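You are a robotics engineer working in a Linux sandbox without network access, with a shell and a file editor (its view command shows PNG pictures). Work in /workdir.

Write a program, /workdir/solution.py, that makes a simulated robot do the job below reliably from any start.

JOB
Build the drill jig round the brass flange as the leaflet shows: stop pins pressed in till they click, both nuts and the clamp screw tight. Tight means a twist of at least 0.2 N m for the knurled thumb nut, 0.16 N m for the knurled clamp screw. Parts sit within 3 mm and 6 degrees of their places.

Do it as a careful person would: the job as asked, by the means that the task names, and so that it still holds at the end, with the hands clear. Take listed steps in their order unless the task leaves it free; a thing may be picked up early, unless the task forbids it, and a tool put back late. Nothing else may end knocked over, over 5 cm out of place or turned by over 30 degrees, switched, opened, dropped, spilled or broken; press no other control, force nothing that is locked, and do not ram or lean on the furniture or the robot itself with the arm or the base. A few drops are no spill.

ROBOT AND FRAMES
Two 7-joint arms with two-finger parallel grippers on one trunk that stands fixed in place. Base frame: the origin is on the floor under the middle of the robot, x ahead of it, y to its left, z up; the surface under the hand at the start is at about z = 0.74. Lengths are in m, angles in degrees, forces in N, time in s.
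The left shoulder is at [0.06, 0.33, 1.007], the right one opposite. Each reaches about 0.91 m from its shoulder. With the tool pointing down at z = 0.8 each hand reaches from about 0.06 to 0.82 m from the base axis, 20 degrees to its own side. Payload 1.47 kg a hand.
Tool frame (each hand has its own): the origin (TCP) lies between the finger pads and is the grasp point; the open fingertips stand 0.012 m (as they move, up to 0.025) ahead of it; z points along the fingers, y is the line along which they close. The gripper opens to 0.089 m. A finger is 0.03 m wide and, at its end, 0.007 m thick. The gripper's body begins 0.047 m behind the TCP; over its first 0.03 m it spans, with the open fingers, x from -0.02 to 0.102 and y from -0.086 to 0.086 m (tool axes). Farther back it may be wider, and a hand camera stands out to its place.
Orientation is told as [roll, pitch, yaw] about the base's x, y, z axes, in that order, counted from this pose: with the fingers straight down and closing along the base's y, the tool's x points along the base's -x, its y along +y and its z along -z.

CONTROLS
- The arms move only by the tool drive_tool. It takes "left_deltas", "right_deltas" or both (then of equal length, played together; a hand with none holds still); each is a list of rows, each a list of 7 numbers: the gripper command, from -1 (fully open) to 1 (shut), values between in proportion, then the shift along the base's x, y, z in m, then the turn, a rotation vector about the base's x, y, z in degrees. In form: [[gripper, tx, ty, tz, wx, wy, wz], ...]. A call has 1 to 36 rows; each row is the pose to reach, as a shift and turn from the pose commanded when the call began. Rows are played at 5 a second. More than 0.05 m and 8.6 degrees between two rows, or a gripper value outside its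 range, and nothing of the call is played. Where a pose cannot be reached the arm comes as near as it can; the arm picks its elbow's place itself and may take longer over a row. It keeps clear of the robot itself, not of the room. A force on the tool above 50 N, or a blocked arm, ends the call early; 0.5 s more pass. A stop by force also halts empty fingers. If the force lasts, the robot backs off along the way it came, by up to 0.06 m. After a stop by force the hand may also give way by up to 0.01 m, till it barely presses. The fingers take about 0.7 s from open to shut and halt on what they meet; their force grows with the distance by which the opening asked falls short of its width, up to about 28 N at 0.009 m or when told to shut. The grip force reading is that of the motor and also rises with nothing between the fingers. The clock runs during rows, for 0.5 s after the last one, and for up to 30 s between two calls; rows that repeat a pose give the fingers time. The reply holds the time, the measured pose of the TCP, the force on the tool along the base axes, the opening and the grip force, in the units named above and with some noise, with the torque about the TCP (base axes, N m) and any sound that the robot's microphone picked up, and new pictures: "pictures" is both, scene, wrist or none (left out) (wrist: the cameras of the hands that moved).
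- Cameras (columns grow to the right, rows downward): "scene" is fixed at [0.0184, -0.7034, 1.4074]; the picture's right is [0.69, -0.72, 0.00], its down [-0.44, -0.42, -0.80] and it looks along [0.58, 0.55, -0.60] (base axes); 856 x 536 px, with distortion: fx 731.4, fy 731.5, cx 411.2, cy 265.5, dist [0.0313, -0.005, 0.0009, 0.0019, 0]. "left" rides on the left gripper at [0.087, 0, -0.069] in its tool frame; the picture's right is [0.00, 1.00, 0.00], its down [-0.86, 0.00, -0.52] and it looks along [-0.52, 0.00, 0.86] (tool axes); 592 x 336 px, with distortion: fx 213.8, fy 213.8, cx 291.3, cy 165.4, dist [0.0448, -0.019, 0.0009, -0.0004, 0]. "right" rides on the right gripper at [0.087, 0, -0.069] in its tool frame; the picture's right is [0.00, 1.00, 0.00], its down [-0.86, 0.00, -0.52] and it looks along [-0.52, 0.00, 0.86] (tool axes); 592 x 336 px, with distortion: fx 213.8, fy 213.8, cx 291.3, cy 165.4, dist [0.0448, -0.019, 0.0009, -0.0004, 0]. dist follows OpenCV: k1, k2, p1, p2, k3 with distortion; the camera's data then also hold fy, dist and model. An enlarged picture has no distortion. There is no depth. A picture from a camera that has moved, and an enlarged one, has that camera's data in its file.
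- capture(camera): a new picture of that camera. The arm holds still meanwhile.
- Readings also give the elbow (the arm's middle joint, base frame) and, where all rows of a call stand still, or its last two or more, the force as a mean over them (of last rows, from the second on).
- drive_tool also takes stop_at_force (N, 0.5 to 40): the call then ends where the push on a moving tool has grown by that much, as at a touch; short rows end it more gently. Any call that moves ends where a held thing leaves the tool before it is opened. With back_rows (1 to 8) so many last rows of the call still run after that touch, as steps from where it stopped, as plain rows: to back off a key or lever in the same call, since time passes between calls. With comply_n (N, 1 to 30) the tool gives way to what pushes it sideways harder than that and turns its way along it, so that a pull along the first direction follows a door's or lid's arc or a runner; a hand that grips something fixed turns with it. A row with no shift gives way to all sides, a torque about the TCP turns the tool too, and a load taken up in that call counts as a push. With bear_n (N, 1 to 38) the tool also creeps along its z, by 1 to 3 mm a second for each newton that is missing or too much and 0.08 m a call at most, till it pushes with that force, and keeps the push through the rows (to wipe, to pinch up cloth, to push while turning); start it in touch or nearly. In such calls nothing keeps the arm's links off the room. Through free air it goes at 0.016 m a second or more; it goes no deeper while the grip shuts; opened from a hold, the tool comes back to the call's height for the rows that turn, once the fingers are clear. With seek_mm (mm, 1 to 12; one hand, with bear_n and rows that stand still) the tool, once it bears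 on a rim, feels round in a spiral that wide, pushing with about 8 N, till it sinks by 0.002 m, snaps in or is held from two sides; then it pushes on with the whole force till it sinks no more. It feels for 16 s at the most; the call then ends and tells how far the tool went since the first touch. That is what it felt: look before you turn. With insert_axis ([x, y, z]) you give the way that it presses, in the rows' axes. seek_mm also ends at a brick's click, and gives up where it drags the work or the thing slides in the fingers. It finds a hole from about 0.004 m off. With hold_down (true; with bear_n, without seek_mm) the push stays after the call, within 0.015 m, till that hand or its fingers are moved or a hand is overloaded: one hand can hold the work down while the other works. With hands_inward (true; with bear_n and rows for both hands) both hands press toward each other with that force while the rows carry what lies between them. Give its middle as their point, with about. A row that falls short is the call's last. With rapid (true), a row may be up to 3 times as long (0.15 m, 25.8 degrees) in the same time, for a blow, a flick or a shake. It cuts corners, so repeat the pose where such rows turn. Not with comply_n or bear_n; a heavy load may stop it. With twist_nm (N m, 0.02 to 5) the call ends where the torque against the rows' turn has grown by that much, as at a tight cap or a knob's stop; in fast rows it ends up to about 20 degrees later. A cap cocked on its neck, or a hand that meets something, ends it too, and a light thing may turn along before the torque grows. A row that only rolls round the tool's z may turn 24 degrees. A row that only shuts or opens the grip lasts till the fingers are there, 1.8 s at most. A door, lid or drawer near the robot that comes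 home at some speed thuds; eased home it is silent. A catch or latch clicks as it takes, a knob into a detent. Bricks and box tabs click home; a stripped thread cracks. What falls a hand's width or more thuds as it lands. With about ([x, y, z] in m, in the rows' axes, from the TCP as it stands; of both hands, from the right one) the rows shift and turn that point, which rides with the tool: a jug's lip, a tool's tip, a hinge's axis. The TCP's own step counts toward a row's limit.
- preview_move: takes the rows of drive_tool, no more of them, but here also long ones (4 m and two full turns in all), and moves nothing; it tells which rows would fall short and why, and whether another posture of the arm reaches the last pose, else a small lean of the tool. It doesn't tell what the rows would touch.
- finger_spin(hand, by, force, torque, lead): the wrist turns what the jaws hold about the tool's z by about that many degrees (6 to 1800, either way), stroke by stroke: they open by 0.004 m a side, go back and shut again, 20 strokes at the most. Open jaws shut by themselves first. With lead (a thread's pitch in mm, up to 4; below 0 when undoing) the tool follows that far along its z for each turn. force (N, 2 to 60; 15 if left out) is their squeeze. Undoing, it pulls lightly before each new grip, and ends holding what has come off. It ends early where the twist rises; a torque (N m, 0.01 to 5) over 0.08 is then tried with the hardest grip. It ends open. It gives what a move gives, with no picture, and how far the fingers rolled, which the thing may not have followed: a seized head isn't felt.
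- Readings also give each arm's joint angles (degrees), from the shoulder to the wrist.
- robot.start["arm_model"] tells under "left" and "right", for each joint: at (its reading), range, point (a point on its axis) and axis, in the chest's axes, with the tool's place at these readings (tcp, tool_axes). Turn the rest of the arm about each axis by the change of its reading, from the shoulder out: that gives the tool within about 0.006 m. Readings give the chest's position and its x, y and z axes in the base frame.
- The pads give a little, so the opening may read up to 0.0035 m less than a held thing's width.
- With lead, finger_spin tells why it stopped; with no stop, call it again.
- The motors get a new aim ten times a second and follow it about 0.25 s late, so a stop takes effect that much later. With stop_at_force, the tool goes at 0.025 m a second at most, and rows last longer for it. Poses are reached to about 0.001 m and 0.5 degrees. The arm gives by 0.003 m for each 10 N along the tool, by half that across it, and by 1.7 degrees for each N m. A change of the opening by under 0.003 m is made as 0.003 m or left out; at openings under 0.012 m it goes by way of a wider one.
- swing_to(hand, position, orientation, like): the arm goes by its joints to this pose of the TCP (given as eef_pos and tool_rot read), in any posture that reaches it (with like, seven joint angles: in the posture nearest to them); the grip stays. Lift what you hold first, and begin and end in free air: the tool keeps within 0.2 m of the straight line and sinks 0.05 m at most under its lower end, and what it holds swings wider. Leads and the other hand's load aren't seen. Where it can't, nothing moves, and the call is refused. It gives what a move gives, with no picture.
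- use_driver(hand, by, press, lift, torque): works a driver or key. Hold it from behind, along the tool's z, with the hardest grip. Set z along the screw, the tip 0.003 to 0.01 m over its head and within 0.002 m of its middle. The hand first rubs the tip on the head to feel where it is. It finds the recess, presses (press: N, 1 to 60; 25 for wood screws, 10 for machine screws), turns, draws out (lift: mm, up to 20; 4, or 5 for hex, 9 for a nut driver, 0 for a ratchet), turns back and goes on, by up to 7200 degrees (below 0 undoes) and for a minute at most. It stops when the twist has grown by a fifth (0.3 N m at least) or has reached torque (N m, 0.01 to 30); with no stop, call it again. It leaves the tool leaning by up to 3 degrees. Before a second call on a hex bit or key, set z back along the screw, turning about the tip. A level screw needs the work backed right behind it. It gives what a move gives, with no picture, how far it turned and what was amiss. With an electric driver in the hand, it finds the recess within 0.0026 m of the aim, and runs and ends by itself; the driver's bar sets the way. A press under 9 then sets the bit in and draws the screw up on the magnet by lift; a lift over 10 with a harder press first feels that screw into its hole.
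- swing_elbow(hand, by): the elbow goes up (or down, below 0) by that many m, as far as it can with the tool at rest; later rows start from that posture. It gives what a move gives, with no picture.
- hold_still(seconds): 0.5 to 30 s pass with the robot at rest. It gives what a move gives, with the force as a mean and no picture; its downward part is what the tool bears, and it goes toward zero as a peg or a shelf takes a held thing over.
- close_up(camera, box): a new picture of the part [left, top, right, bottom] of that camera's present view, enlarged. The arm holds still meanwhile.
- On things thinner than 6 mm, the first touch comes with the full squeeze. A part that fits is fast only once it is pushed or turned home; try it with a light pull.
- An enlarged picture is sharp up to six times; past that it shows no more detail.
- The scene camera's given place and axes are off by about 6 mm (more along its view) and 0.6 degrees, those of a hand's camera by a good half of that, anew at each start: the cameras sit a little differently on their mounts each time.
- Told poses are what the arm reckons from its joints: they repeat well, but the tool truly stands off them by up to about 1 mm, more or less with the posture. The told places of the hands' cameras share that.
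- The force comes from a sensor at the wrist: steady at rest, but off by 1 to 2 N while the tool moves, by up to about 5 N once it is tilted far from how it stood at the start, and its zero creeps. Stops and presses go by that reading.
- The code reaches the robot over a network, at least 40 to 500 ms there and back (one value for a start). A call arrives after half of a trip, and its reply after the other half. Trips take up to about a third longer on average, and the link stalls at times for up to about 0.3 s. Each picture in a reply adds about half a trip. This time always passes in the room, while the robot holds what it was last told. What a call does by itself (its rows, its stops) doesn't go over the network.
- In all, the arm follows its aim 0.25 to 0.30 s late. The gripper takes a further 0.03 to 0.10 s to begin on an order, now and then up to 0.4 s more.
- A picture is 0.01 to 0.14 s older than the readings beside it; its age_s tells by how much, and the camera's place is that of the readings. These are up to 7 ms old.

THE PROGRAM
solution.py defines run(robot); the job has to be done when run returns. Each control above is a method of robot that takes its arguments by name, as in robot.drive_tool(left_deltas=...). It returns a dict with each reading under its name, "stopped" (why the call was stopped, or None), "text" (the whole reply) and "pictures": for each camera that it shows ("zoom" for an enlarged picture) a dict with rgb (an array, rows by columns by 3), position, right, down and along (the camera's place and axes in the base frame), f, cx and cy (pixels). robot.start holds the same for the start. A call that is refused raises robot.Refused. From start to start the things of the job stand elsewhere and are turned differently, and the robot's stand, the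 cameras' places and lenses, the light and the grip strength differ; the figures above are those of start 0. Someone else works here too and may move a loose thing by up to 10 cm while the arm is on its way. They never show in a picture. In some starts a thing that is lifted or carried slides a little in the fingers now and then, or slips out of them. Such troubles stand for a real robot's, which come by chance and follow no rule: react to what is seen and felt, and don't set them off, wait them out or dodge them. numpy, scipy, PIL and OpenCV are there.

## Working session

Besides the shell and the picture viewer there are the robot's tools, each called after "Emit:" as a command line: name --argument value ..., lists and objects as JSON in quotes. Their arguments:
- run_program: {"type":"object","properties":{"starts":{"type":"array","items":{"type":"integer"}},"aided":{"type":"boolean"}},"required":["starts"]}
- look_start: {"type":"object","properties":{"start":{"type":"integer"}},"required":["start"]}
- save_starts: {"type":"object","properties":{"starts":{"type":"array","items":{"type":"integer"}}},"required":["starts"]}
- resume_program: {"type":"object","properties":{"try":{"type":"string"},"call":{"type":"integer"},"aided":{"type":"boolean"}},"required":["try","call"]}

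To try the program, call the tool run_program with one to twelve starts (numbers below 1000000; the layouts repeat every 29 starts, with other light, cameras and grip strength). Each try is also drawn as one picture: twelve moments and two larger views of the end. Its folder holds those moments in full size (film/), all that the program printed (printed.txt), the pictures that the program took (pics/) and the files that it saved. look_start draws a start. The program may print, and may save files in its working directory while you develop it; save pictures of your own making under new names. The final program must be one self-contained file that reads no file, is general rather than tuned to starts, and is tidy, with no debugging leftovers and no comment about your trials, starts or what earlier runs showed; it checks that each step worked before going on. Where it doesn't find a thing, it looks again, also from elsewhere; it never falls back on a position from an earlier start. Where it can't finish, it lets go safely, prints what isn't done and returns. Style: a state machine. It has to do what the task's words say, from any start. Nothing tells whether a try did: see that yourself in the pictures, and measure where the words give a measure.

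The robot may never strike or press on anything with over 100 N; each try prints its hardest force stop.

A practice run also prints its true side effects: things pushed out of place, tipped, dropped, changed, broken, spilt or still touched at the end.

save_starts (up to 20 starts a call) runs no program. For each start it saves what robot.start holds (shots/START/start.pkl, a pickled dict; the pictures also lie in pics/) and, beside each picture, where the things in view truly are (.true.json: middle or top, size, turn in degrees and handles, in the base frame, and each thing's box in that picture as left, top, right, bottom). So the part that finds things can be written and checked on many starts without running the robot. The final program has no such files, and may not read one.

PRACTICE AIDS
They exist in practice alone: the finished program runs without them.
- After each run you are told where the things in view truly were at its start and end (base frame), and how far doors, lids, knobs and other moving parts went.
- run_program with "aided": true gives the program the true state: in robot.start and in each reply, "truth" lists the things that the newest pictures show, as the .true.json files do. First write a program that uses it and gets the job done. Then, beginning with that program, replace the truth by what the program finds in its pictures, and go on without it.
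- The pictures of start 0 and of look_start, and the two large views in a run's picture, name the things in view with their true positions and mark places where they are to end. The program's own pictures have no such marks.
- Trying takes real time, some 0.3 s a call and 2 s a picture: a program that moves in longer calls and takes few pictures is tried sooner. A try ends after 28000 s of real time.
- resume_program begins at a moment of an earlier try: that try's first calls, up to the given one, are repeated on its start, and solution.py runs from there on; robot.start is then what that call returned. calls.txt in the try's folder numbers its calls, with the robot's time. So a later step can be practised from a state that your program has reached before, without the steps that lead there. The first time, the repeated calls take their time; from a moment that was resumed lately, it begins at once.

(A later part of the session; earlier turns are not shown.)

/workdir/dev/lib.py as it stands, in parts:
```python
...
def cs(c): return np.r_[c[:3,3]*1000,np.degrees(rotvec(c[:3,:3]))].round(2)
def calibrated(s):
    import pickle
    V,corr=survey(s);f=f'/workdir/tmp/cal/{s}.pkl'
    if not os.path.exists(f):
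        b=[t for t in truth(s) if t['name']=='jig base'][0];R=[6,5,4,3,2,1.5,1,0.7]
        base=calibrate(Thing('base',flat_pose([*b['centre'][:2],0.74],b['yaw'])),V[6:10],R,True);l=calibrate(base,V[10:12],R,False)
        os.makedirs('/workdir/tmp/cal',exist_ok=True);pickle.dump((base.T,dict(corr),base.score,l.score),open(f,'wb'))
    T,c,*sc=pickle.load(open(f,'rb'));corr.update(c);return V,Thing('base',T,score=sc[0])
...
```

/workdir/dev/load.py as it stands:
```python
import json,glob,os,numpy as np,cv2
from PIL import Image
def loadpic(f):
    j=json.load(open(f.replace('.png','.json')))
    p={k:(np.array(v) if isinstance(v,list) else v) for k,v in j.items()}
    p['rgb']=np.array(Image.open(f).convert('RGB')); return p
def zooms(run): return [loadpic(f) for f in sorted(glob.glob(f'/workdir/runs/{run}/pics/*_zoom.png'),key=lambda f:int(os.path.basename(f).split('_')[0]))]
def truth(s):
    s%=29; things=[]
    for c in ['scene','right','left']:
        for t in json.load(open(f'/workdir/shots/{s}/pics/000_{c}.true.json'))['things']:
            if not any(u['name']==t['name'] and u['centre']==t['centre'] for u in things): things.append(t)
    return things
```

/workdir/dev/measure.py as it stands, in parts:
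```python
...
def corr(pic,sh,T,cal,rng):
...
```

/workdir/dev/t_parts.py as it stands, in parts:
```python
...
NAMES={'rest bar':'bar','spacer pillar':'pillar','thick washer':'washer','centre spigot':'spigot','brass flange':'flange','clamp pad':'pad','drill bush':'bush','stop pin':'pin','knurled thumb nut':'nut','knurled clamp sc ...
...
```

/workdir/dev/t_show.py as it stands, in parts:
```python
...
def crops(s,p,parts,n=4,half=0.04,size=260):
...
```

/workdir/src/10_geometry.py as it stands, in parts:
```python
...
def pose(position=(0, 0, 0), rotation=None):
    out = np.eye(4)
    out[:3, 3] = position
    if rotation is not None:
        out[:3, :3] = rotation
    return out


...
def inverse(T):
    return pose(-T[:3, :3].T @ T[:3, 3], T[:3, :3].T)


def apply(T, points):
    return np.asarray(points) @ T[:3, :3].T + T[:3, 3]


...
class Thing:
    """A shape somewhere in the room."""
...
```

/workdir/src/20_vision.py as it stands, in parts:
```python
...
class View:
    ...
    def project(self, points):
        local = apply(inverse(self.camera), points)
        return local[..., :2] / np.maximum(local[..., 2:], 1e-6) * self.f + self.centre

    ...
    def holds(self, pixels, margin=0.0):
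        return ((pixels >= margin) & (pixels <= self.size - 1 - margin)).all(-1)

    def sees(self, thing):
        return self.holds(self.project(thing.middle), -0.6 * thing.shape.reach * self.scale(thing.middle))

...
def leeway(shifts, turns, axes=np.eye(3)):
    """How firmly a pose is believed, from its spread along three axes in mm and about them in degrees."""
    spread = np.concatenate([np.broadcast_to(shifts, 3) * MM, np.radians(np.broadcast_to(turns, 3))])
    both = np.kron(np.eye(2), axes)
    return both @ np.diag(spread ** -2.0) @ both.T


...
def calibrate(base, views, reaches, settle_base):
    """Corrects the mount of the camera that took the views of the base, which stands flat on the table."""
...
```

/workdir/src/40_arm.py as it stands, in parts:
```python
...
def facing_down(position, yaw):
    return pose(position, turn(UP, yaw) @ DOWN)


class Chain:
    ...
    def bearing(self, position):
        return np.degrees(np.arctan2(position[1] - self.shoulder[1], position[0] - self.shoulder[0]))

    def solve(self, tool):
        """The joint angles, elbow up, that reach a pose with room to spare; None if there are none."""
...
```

View /workdir/runs/023_start0/film.png

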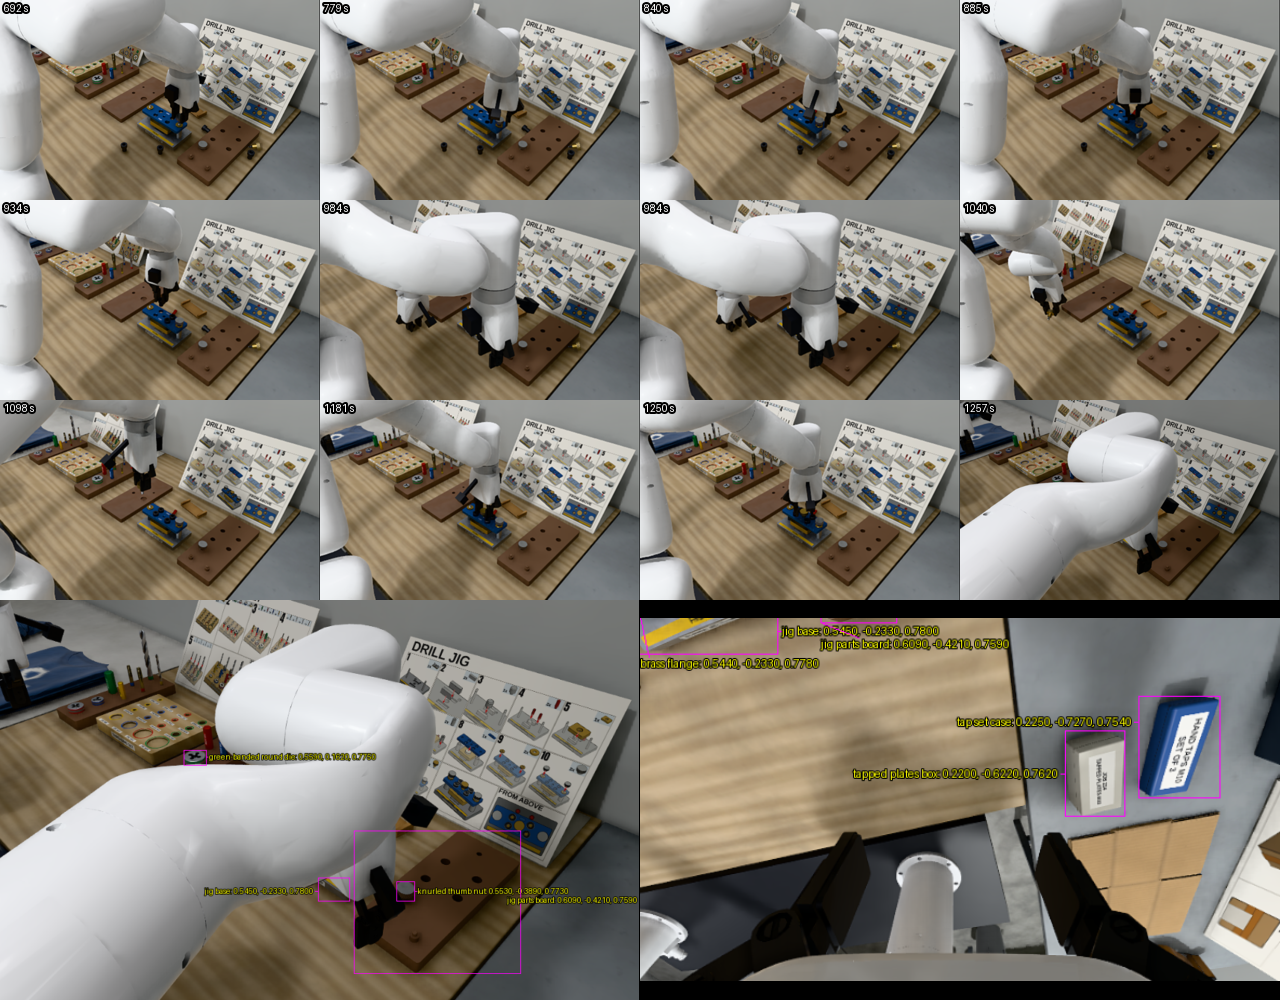

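```bash
cd /workdir
for s in 0 3 4 7 10 18 19 21 28; do echo $s $(grep "'bar'" tmp/cal/parts$s.log | sed 's/.*(.bar., np.float64(//; s/), array(//; s/))//' | sort -r | head -4); done
python dev/t_show.py 0:.897,-.526,.06 5:.565,-.384,.07 16:.476,.054,.06 26:.497,.022,.06 14:.649,-.014,.06 28:.413,-.088,.06 18:.468,-.244,.05 2:.718,-.568 24:.635,-.107 4:.742,-.062
```

```text
0 0.72[ 0.897, -0.526, 0.761] 0.66[ 0.656, -0.119, 0.748] 0.63[0.579, 0.037, 0.748] 0.59[0.934, 0.165, 0.747]
3 0.78[ 0.756, -0.038, 0.766] 0.6[ 0.957, -0.031, 0.745] 0.53[ 0.401, -0.212, 0.749]
4 0.66[0.64 , 0.106, 0.741] 0.57[ 0.306, -0.688, 0.749] 0.52[0.955, 0.211, 0.746] 0.51[ 0.611, -0.255, 0.746]
7 0.71[0.932, 0.023, 0.748] 0.66[ 0.631, -0.233, 0.747] 0.66[ 0.477, -0.034, 0.766] 0.61[0.93 , 0.215, 0.746]
10 0.78[ 0.774, -0.168, 0.747] 0.54[0.95 , 0.213, 0.748] 0.51[ 0.458, -0.102, 0.747] 0.46[ 0.635, -0.486, 0.747]
18 0.58[0.946, 0.117, 0.747] 0.49[0.575, 0.025, 0.749] 0.46[ 0.422, -0.219, 0.746] 0.44[0.575, 0.027, 0.748]
19 0.64[0.552, 0.07 , 0.749] 0.63[ 0.95 , -0.012, 0.746] 0.5[ 0.685, -0.08 , 0.767] 0.56[0.939, 0.167, 0.746]
21 0.6[ 0.758, -0.218, 0.748] 0.62[ 0.955, -0.029, 0.747] 0.56[0.669, 0.076, 0.748]
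28 0.6[0.929, 0.216, 0.75 ] 0.63[0.743, 0.029, 0.769] 0.52[ 0.407, -0.207, 0.749]
```

View /workdir/tmp/a.png

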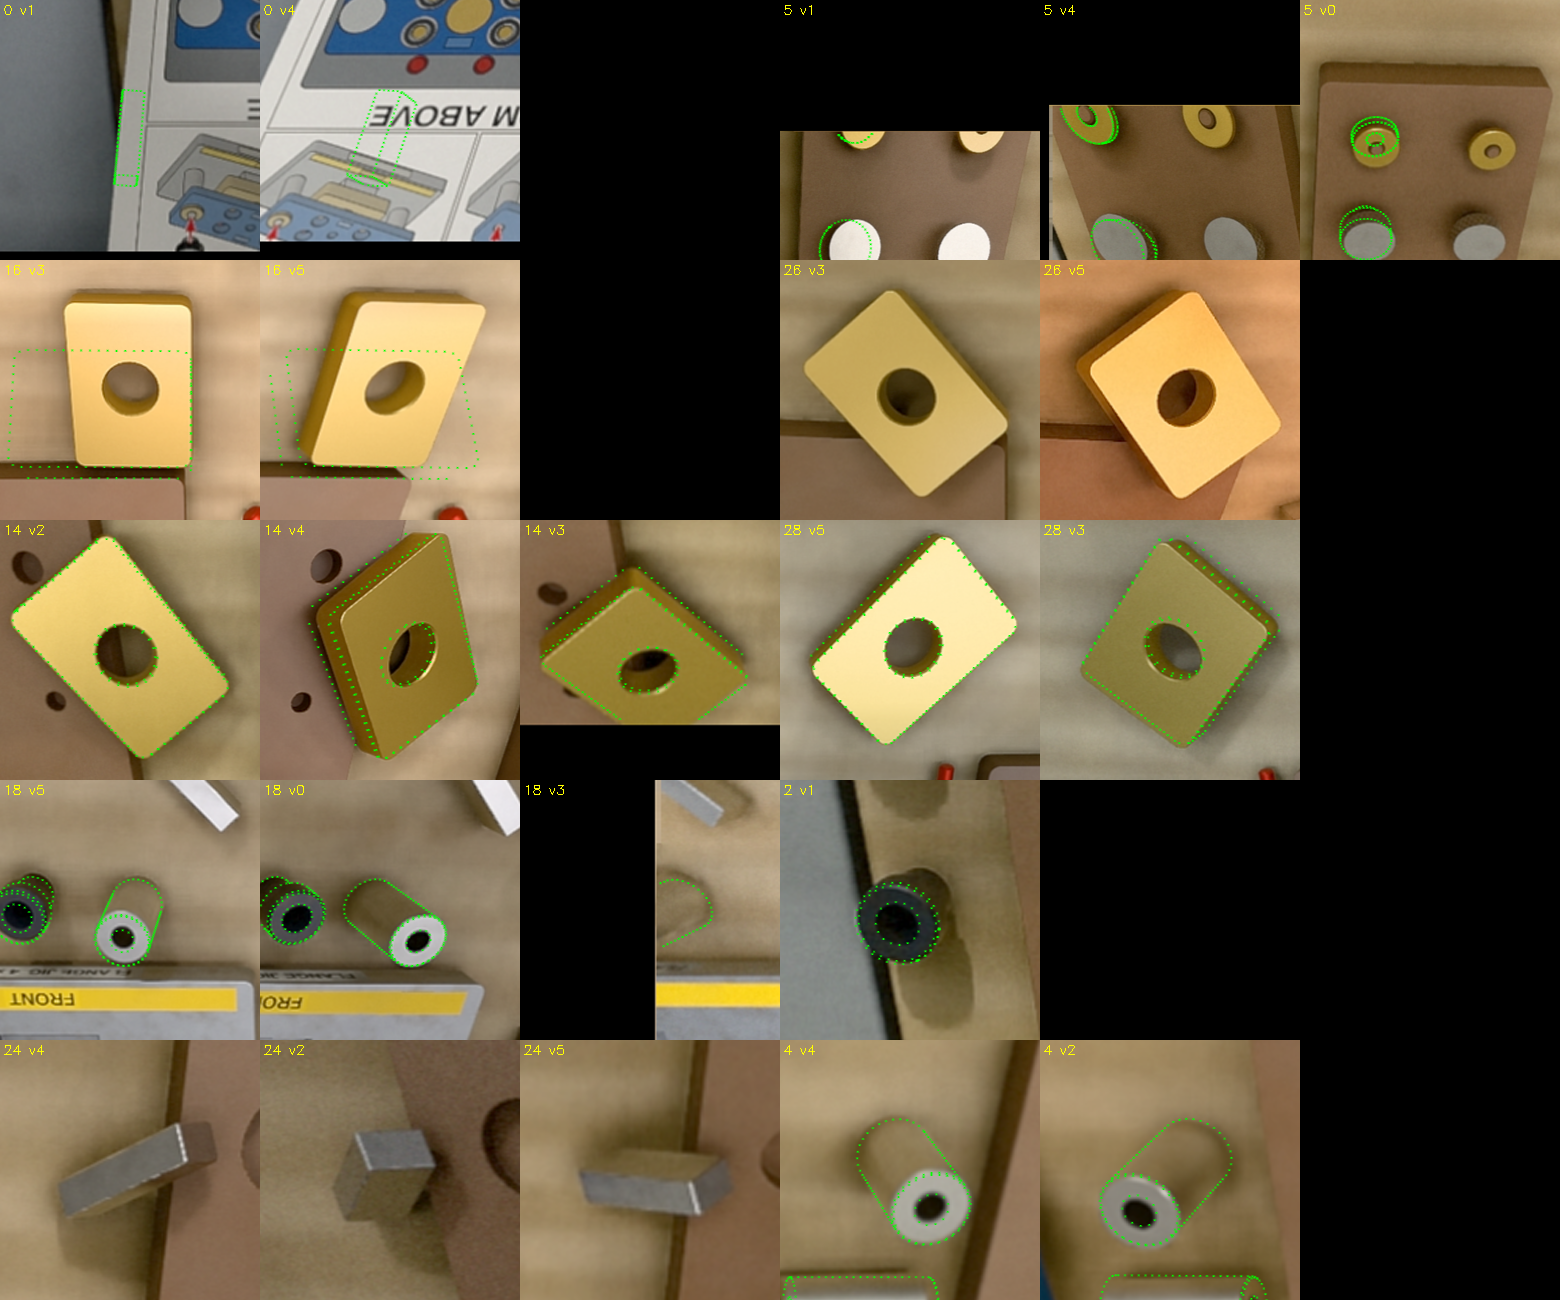

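```bash
cd /workdir && cat > dev/t_cal2.py <<'E'
import lib
from lib import *
from t_parts import NAMES
def quality(s,V):
    out=[]
    for tr in truth(s):
        k=NAMES.get(tr['name']);c=np.array(tr['centre'])
        if k in('washer','pillar','bush','pad'):
            foot=c[2]-SHAPES[k].high[2]/2
            if min(abs(foot-z) for z in(.74,.758,.772))<0.0006:
                t=Thing(k,pose([*c[:2],foot]))
                for v in V[:6]:
                    if v.holds(v.project(c),30):
                        f=fit(t,[v],(4,3,2,1.5,1),leeway((4,4,.05),.05))
                        if f.score>0.5: out.append((v.side=='left',np.linalg.norm(f.middle-t.middle)*1000))
    o=np.array(out);return [round(float(np.median(o[o[:,0]==k,1])),1) if (o[:,0]==k).any() else None for k in(0,1)]
for s in map(int,sys.argv[1:]):
    V,b=calibrated(s);corr=V[0].corrections;q0=quality(s,V);c0={k:cs(v) for k,v in corr.items()}
    R=(4,3,2,1.5,1,0.7)
    b2=calibrate(b,V[6:10]+[v for v in V[:6] if v.side=='right' and v.sees(b)],R,True)
    l=calibrate(b2,V[10:12]+[v for v in V[:6] if v.side=='left' and v.sees(b)],R,False)
    print(s,q0,quality(s,V),c0['right'],cs(corr['right']),round(b.score,2),round(b2.score,2),'L',c0['left'],cs(corr['left']),round(l.score,2),flush=True)
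E
python dev/t_cal2.py $(seq 0 2 28) > tmp/c1.txt & python dev/t_cal2.py $(seq 1 2 28) > tmp/c2.txt; wait; cat tmp/c1.txt tmp/c2.txt | sort -n
```

```text
0 [0.5, 0.7] [0.3, 0.6] [ 1.02  3.43 -7.04  0.28 -0.14 -0.13] [ 1.46  3.56 -6.84  0.31 -0.25 -0.09] 0.79 0.77 L [ 1.06  1.43  0.54  0.19 -0.06  0.17] [ 0.92  1.44  0.77  0.18 -0.03  0.24] 0.76
1 [1.0, 0.8] [0.8, 0.2] [-1.08  2.34 -4.23 -0.49 -0.16 -0.05] [-0.79  2.09 -4.17 -0.55 -0.26  0.1 ] 0.77 0.76 L [-0.47  1.35  2.33  0.27  0.28 -0.24] [ 0.13  1.32  2.41  0.27  0.18 -0.11] 0.75
2 [0.5, 0.5] [0.4, 0.4] [ 0.18  0.54 -0.63 -0.1   0.12  0.08] [ 0.21  0.58 -0.61 -0.08  0.1   0.1 ] 0.8 0.77 L [ 2.5   1.46  2.69  0.36  0.1  -0.05] [ 2.03  1.98  2.27  0.46  0.15 -0.01] 0.67
3 [1.4, 0.3] [0.7, 0.4] [-5.03 -0.52 -2.28 -0.41 -0.01  0.21] [-4.33 -0.42 -2.21 -0.35 -0.2   0.18] 0.76 0.72 L [-1.61  0.98 -5.72  0.1  -0.05 -0.3 ] [-1.71  1.17 -5.61  0.11 -0.02 -0.32] 0.76
4 [1.7, 1.6] [1.1, 0.7] [-1.3  -0.17 -3.5  -0.02 -0.03  0.03] [-1.28 -0.39 -3.48 -0.1  -0.    0.32] 0.69 0.62 L [ 1.17  2.34  6.41  0.13  0.18 -0.29] [ 1.06  2.17  6.27  0.1   0.04 -0.1 ] 0.55
5 [1.9, 2.1] [1.1, 0.8] [-3.47 -1.5   0.82 -0.13 -0.09  0.09] [-4.12 -1.85  0.91 -0.3   0.16 -0.36] 0.79 0.7 L [ 4.25  4.65 -2.97 -0.05 -0.13  0.36] [ 2.58  5.01 -2.83  0.06  0.13 -0.05] 0.69
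6 [0.5, 1.1] [0.4, 0.9] [-4.45  2.35  1.3   0.05  0.14  0.28] [-4.53  2.53  1.33  0.08  0.19  0.15] 0.76 0.74 L [ 0.16  3.4  -0.04  0.03 -0.37  0.18] [ 0.12  3.3  -0.48  0.05 -0.38  0.09] 0.71
7 [0.7, 0.8] [0.7, 0.7] [ 2.7   1.04  2.41 -0.16  0.32  0.08] [ 2.77  1.04  2.34 -0.16  0.32  0.01] 0.71 0.69 L [ 2.21 -1.06  4.02 -0.    0.1  -0.21] [ 1.94 -1.28  4.14 -0.05  0.13 -0.24] 0.77
8 [0.8, 1.5] [1.0, 0.4] [-2.76  2.24 -2.3   0.4  -0.06  0.09] [-2.73  2.22 -2.3   0.38 -0.08  0.23] 0.77 0.72 L [ 2.78  3.22 -0.36  0.35  0.09 -0.31] [ 3.11  2.89 -0.43  0.3  -0.01 -0.22] 0.66
9 [0.6, 1.1] [0.5, 0.6] [ 1.96  0.6  -2.03 -0.24  0.03 -0.07] [ 2.01  0.65 -1.98 -0.24  0.03 -0.06] 0.81 0.78 L [ 0.7  -0.41  3.83  0.   -0.13  0.1 ] [ 1.02 -0.22  3.54  0.06 -0.22  0.16] 0.73
10 [1.0, 2.2] [0.4, 0.3] [-0.73  1.85  1.63 -0.09 -0.28 -0.14] [-0.91  1.89  1.73 -0.1  -0.18 -0.41] 0.8 0.76 L [-3.04 -2.76 -2.74 -0.68  0.82  0.32] [-0.78 -0.06 -5.38 -0.1   0.73  0.1 ] 0.71
11 [1.0, 2.1] [1.0, 0.7] [ 1.09 -0.28 -3.56  0.19  0.26  0.1 ] [ 1.42 -0.3  -3.34  0.19  0.15  0.33] 0.8 0.77 L [-2.67  0.78 -0.64  0.03  0.7  -0.38] [-2.51  0.85 -0.51  0.04  0.68 -0.15] 0.75
12 [1.2, 0.4] [0.6, 0.5] [ 0.06  1.77 -4.36 -0.1   0.07  0.04] [ 0.54  1.72 -4.24 -0.12 -0.07  0.09] 0.76 0.71 L [ 2.07 -1.57 -5.21  0.29  0.14 -0.18] [ 2.3  -1.74 -5.08  0.24  0.09 -0.14] 0.76
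13 [1.1, 0.8] [1.1, 0.9] [ 1.31  0.9   1.89  0.11 -0.11 -0.13] [ 0.8   1.41  1.85  0.27 -0.   -0.24] 0.75 0.66 L [ 3.09  2.32 -2.78  0.06  0.22  0.05] [ 2.7   2.05 -2.49 -0.01  0.27 -0.05] 0.74
14 [1.2, 1.0] [0.8, 0.7] [ 0.35  0.45 -1.7   0.02  0.06  0.02] [ 0.5   0.4  -1.79 -0.01  0.03 -0.12] 0.8 0.79 L [ 0.89  0.87 -2.91  0.38 -0.37  0.17] [ 0.44  1.04 -3.02  0.42 -0.31  0.07] 0.77
15 [1.1, 0.8] [0.5, 0.6] [ 0.72  0.59  7.68  0.15 -0.06 -0.06] [ 1.13  0.42  7.69  0.08 -0.15 -0.05] 0.81 0.79 L [ 0.23  1.42 -0.05  0.1  -0.03 -0.25] [ 0.18  0.79 -0.13 -0.01 -0.07 -0.14] 0.65
16 [0.8, 0.7] [0.4, 0.4] [-0.41 -0.24 -4.22  0.16 -0.26 -0.14] [ 0.17 -0.51 -4.07  0.08 -0.4  -0.06] 0.8 0.78 L [-3.41 -0.66  1.18  0.26 -0.24  0.38] [-3.41 -1.04  1.63  0.18 -0.28  0.48] 0.73
17 [1.5, 0.9] [1.0, 0.8] [ 2.38 -1.72 -2.22  0.11  0.38  0.12] [ 2.31 -1.46 -2.17  0.17  0.45  0.07] 0.8 0.74 L [-0.76  2.81  3.6  -0.08 -0.45  0.6 ] [-1.6   3.03  3.71 -0.05 -0.32  0.53] 0.72
18 [2.1, 2.7] [1.8, 1.9] [ 1.91  1.38 -5.14  0.38  0.04 -0.07] [ 1.81  1.57 -5.18  0.45  0.11 -0.43] 0.81 0.7 L [-2.24  5.06  0.61  0.36  0.06 -0.01] [-2.71  4.39  2.15  0.21 -0.07 -0.25] 0.49
19 [0.9, 0.5] [0.3, 0.2] [1.53 1.6  0.32 0.09 0.46 0.22] [2.14 1.66 0.48 0.11 0.27 0.47] 0.77 0.75 L [ 2.07  0.64 -0.35  0.22  0.03 -0.42] [ 3.49  0.37 -0.19  0.15 -0.25 -0.24] 0.69
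20 [1.5, 1.1] [0.8, 1.0] [-3.35 -0.42 -2.32 -0.13 -0.03  0.14] [-2.89 -1.06 -2.17 -0.33 -0.15  0.25] 0.83 0.76 L [ 1.65  1.61 -4.85 -0.03  0.14  0.03] [ 1.91  0.75 -4.81 -0.18  0.07  0.11] 0.69
21 [1.4, 0.9] [0.7, 0.6] [-0.63  3.94  4.53  0.01 -0.15 -0.06] [-0.05  3.9   4.58  0.02 -0.35  0.11] 0.79 0.78 L [-1.64  0.83 -1.59 -0.11 -0.03 -0.19] [-1.    0.28 -1.55 -0.18 -0.14  0.  ] 0.7
22 [1.0, 0.5] [0.8, 0.7] [-2.22  3.06 -4.15  0.16 -0.03  0.07] [-2.42  3.12 -4.09  0.2   0.06 -0.1 ] 0.78 0.75 L [ 1.55  1.88 -0.73  0.55  0.2   0.13] [ 0.72  2.16 -0.98  0.64  0.27  0.07] 0.66
23 [0.7, 1.3] [0.7, 0.6] [-1.55  1.53  0.56 -0.06 -0.09  0.01] [-1.37  1.33  0.48 -0.1  -0.14  0.13] 0.74 0.74 L [-1.52  1.74 -3.41  0.11 -0.17  0.06] [-1.16  1.4  -3.85  0.09 -0.27  0.18] 0.68
24 [0.8, 0.6] [0.6, 0.8] [ 0.28 -0.6  -1.63  0.16  0.2   0.11] [ 0.59 -0.74 -1.61  0.09  0.13  0.05] 0.8 0.74 L [ 1.91 -1.6   3.76  0.1   0.13  0.05] [ 1.33 -1.71  3.78  0.09  0.2   0.05] 0.72
25 [1.3, 0.7] [0.4, 0.7] [-2.35 -2.55 -2.59 -0.11 -0.23 -0.04] [-2.86 -2.64 -2.52 -0.18 -0.07 -0.34] 0.81 0.77 L [ 2.17 -1.2  -4.25 -0.07 -0.06 -0.15] [ 1.38 -2.06 -4.21 -0.2   0.03 -0.41] 0.71
26 [1.9, 0.8] [1.7, 0.9] [ 0.08  2.92 -7.47  0.2   0.16  0.09] [ 0.35  2.88 -7.39  0.2   0.12 -0.06] 0.82 0.8 L [ 4.03 -1.19 -0.7   0.41  0.18 -0.03] [ 3.32 -0.86 -0.65  0.46  0.27 -0.1 ] 0.71
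27 [0.9, 2.5] [0.8, 2.1] [-0.95 -2.82 -3.54  0.17  0.09  0.1 ] [-1.25 -2.88 -3.52  0.13  0.18 -0.14] 0.81 0.76 L [ 1.12 -2.06 -1.48 -0.32  0.45 -0.09] [ 0.97 -2.94 -1.68 -0.43  0.48 -0.27] 0.55
28 [1.9, 0.9] [1.1, 0.5] [-0.32  0.3   1.72  0.19  0.11  0.08] [ 0.19 -0.08  1.76  0.09 -0.07  0.2 ] 0.82 0.75 L [-1.54 -0.19 -1.67 -0.42  0.01 -0.22] [-0.12  0.24 -2.43 -0.3  -0.24 -0.2 ] 0.67
```

```bash
cd /workdir && grep -A32 "^fetch.*stop pin 1" runs/017_start0/log.txt | tail -n 34 | cut -c1-140; grep -E "  (part|load|seated|given|stereo)" runs/01[57]_start0/log.txt | cut -d: -f2 | head -30
cat > dev/t_vp.py <<'E'
from lib import *
import pickle
st=pickle.load(open('/workdir/shots/0/start.pkl','rb'))
class R: start=st
rig=Rig(R)
X,Y=np.meshgrid(np.arange(.23,.92,.02),np.arange(-.6,.26,.02));P=np.stack([X,Y,0*X+.75],-1).reshape(-1,3)
def seen(T):
    l=apply(inverse(T@LENS),P);u=213.8*l[:,:2]/l[:,2:]+(291.3,165.4)
    return (u[:,0]>104)&(u[:,0]<483)&(u[:,1]>5)&(u[:,1]<212)
def tool(arm,x,y,off,z=1.05): return facing_down((x,y,z),arm.chain.bearing((x,y))+off)
if __name__=='__main__':
  for sr,sl in((1,1),(1,-1),(-1,-1),(-1,1)):
    rng=np.random.default_rng(0);A=[rig.left]*2+[rig.right]*4
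    q=np.array([[.66,.1,30],[.37,.1,30],[.37,-.45,30],[.66,-.45,30],[.66,-.18,30],[.37,-.18,30]])
    def val(q):
        n=sum(seen(tool(a,x,y,o*(sl if a is rig.left else sr))).astype(int) for a,(x,y,o) in zip(A,q))
        return (n>=1).mean()+(n>=2).mean()+0.3*(n>=3).mean(),(n>=1).mean(),(n>=2).mean()
    best=val(q)
    for it in range(2500):
        k=rng.integers(6);r=q.copy();r[k]+=rng.normal(size=3)*(.04,.05,15);r[k]=np.round(r[k],2);r[k,2]=round(r[k,2]/5)*5
        if not 30<=r[k,2]<=330 or r[k,0]>.69 or r[k,0]<.28 or not -.6<r[k,1]<.3: continue
        v=val(r)
        if v>best and A[k].chain.solve(tool(A[k],*r[k,:2],r[k,2]*(sl if k<2 else sr))) is not None: best,q=v,r
    print(sr,sl,np.round(best,3),q.tolist())
E
python dev/t_vp.py
```

```text
fetch 156 t=246 stop pin 1
   part [0.1, -0.3, -0.1, -0.1, -0.2, 0.4] 0.83 o010
hand_over 165 t=260 stop pin 1
   given [-0.1, -0.3, -0.3, -0.3, 0.0, 0.0] 0.88 o011
   stereo [-0.3, 0.3, -0.4, 0.0, 0.0, 0.0] 0.84 o012
bring 178 t=281 stop pin 1
   load pin [0.2, -0.1, 0.1, 0.1, 0.2, -0.0] 0.77 o013
   base [0.3, -0.2, 0.0, -0.0, -0.0, -0.1] 0.79 o014
   load pin [0.1, 0.0, 0.3, 0.2, -0.2, 0.0] 0.76 o015
   base [-0.2, -0.0, 0.0, -0.0, -0.0, 0.1] 0.80 o016
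insert 185 t=287 stop pin 1
   down 8.7mm [0.1, -0.3, 0.7] [0.7, 0.1, 8.7]mm 
   wiggled 8.4mm [0.3, -0.5, 3.0] [-0.1, -0.1, 8.4]mm 
   down 8.3mm [0.9, 0.1, 0.2] [0.0, -0.1, 8.3]mm 
   wiggled 7.8mm [0.0, 0.2, 4.1] [0.1, -0.0, 7.8]mm 
   down 7.8mm [0.3, -0.3, 0.5] [0.2, -0.0, 7.8]mm 
   wiggled 7.7mm [1.6, -0.3, 3.2] [-0.2, -0.1, 7.7]mm 
   down 7.7mm [0.4, -0.1, 0.5] [0.0, -0.1, 7.7]mm 
   wiggled 7.5mm [0.3, 0.5, 3.9] [-0.2, 0.1, 7.5]mm 
   pushed 7.4mm [-1.0, 0.4, 7.6] [-0.2, 0.1, 7.4]mm 
   pushed 6.0mm [-0.7, 0.1, 8.9] [-0.7, -0.0, 6.0]mm 
   pushed 5.3mm [-1.1, -0.2, 14.1] [-0.8, 0.1, 5.3]mm 
press 204 t=318 stop pin 1
   pressed [0.1, 0.3, 6.1] [-0.2, -0.2, 5.5]mm False 
   pressed [-0.4, -0.2, 12.4] [-0.3, -0.1, 5.4]mm False 
   pressed [-1.0, -0.3, 18.2] [-0.5, 0.3, 4.6]mm False 
   ! 211 ['heard: snap']
   pressed [0.4, 0.4, 17.5] [-1.1, -0.5, 0.5]mm True 
check 213 t=331 stop pin 1
   seated [-0.5, -0.1, -0.5, 0.5, -0.7, -0.0] 0.82 o017
choose 215 t=332 stop pin 2
Traceback (most recent call last):
  File "/workdir/dev/harness.py", line 50, in drive
   part [-0.7, 0.1, -0.3, -0.3, -0.5, 0.4] 0.57 o000
1 1 [2.051 0.993 0.941] [[0.63, 0.03, 35.0], [0.31, -0.06, 50.0], [0.63, -0.48, 130.0], [0.66, -0.34, 30.0], [0.59, 0.0, 55.0], [0.29, -0.34, 30.0]]
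1 -1 [2.094 0.99  0.952] [[0.65, 0.12, 70.0], [0.55, 0.14, 65.0], [0.61, -0.52, 120.0], [0.58, -0.4, 95.0], [0.53, -0.13, 45.0], [0.52, -0.53, 90.0]]
-1 -1 [2.07  0.989 0.915] [[0.55, 0.13, 70.0], [0.49, 0.16, 40.0], [0.56, -0.35, 90.0], [0.5, -0.26, 75.0], [0.68, -0.17, 30.0], [0.32, -0.19, 30.0]]
-1 1 [2.061 0.999 0.963] [[0.64, 0.06, 30.0], [0.28, -0.04, 40.0], [0.6, -0.35, 90.0], [0.55, -0.35, 85.0], [0.65, -0.09, 30.0], [0.35, -0.04, 45.0]]
```

```bash
cd /workdir && wc -l src/*.py dev/*.py
```

```text
    11 src/00_head.py
   271 src/10_geometry.py
   129 src/15_shapes.py
   198 src/20_vision.py
   289 src/30_detect.py
   192 src/40_arm.py
   272 src/50_plan.py
   358 src/60_job.py
    32 dev/ex.py
    54 dev/harness.py
    11 dev/kin0.py
    43 dev/lib.py
    13 dev/load.py
    17 dev/m_base.py
    22 dev/m_cal.py
    21 dev/m_fing.py
    27 dev/m_fing2.py
    18 dev/m_hand.py
    33 dev/m_parts.py
    62 dev/measure.py
    12 dev/mont.py
    18 dev/oracle0.py
    20 dev/survey0.py
    28 dev/survey1.py
    10 dev/t_b.py
    10 dev/t_big.py
     9 dev/t_cal.py
    22 dev/t_cal2.py
    35 dev/t_col.py
    33 dev/t_fx.py
     9 dev/t_ik.py
     4 dev/t_mos.py
    10 dev/t_or.py
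    25 dev/t_parts.py
    11 dev/t_plan.py
    24 dev/t_show.py
     9 dev/t_st.py
    24 dev/t_vp.py
    35 dev/x.py
  2421 total
```

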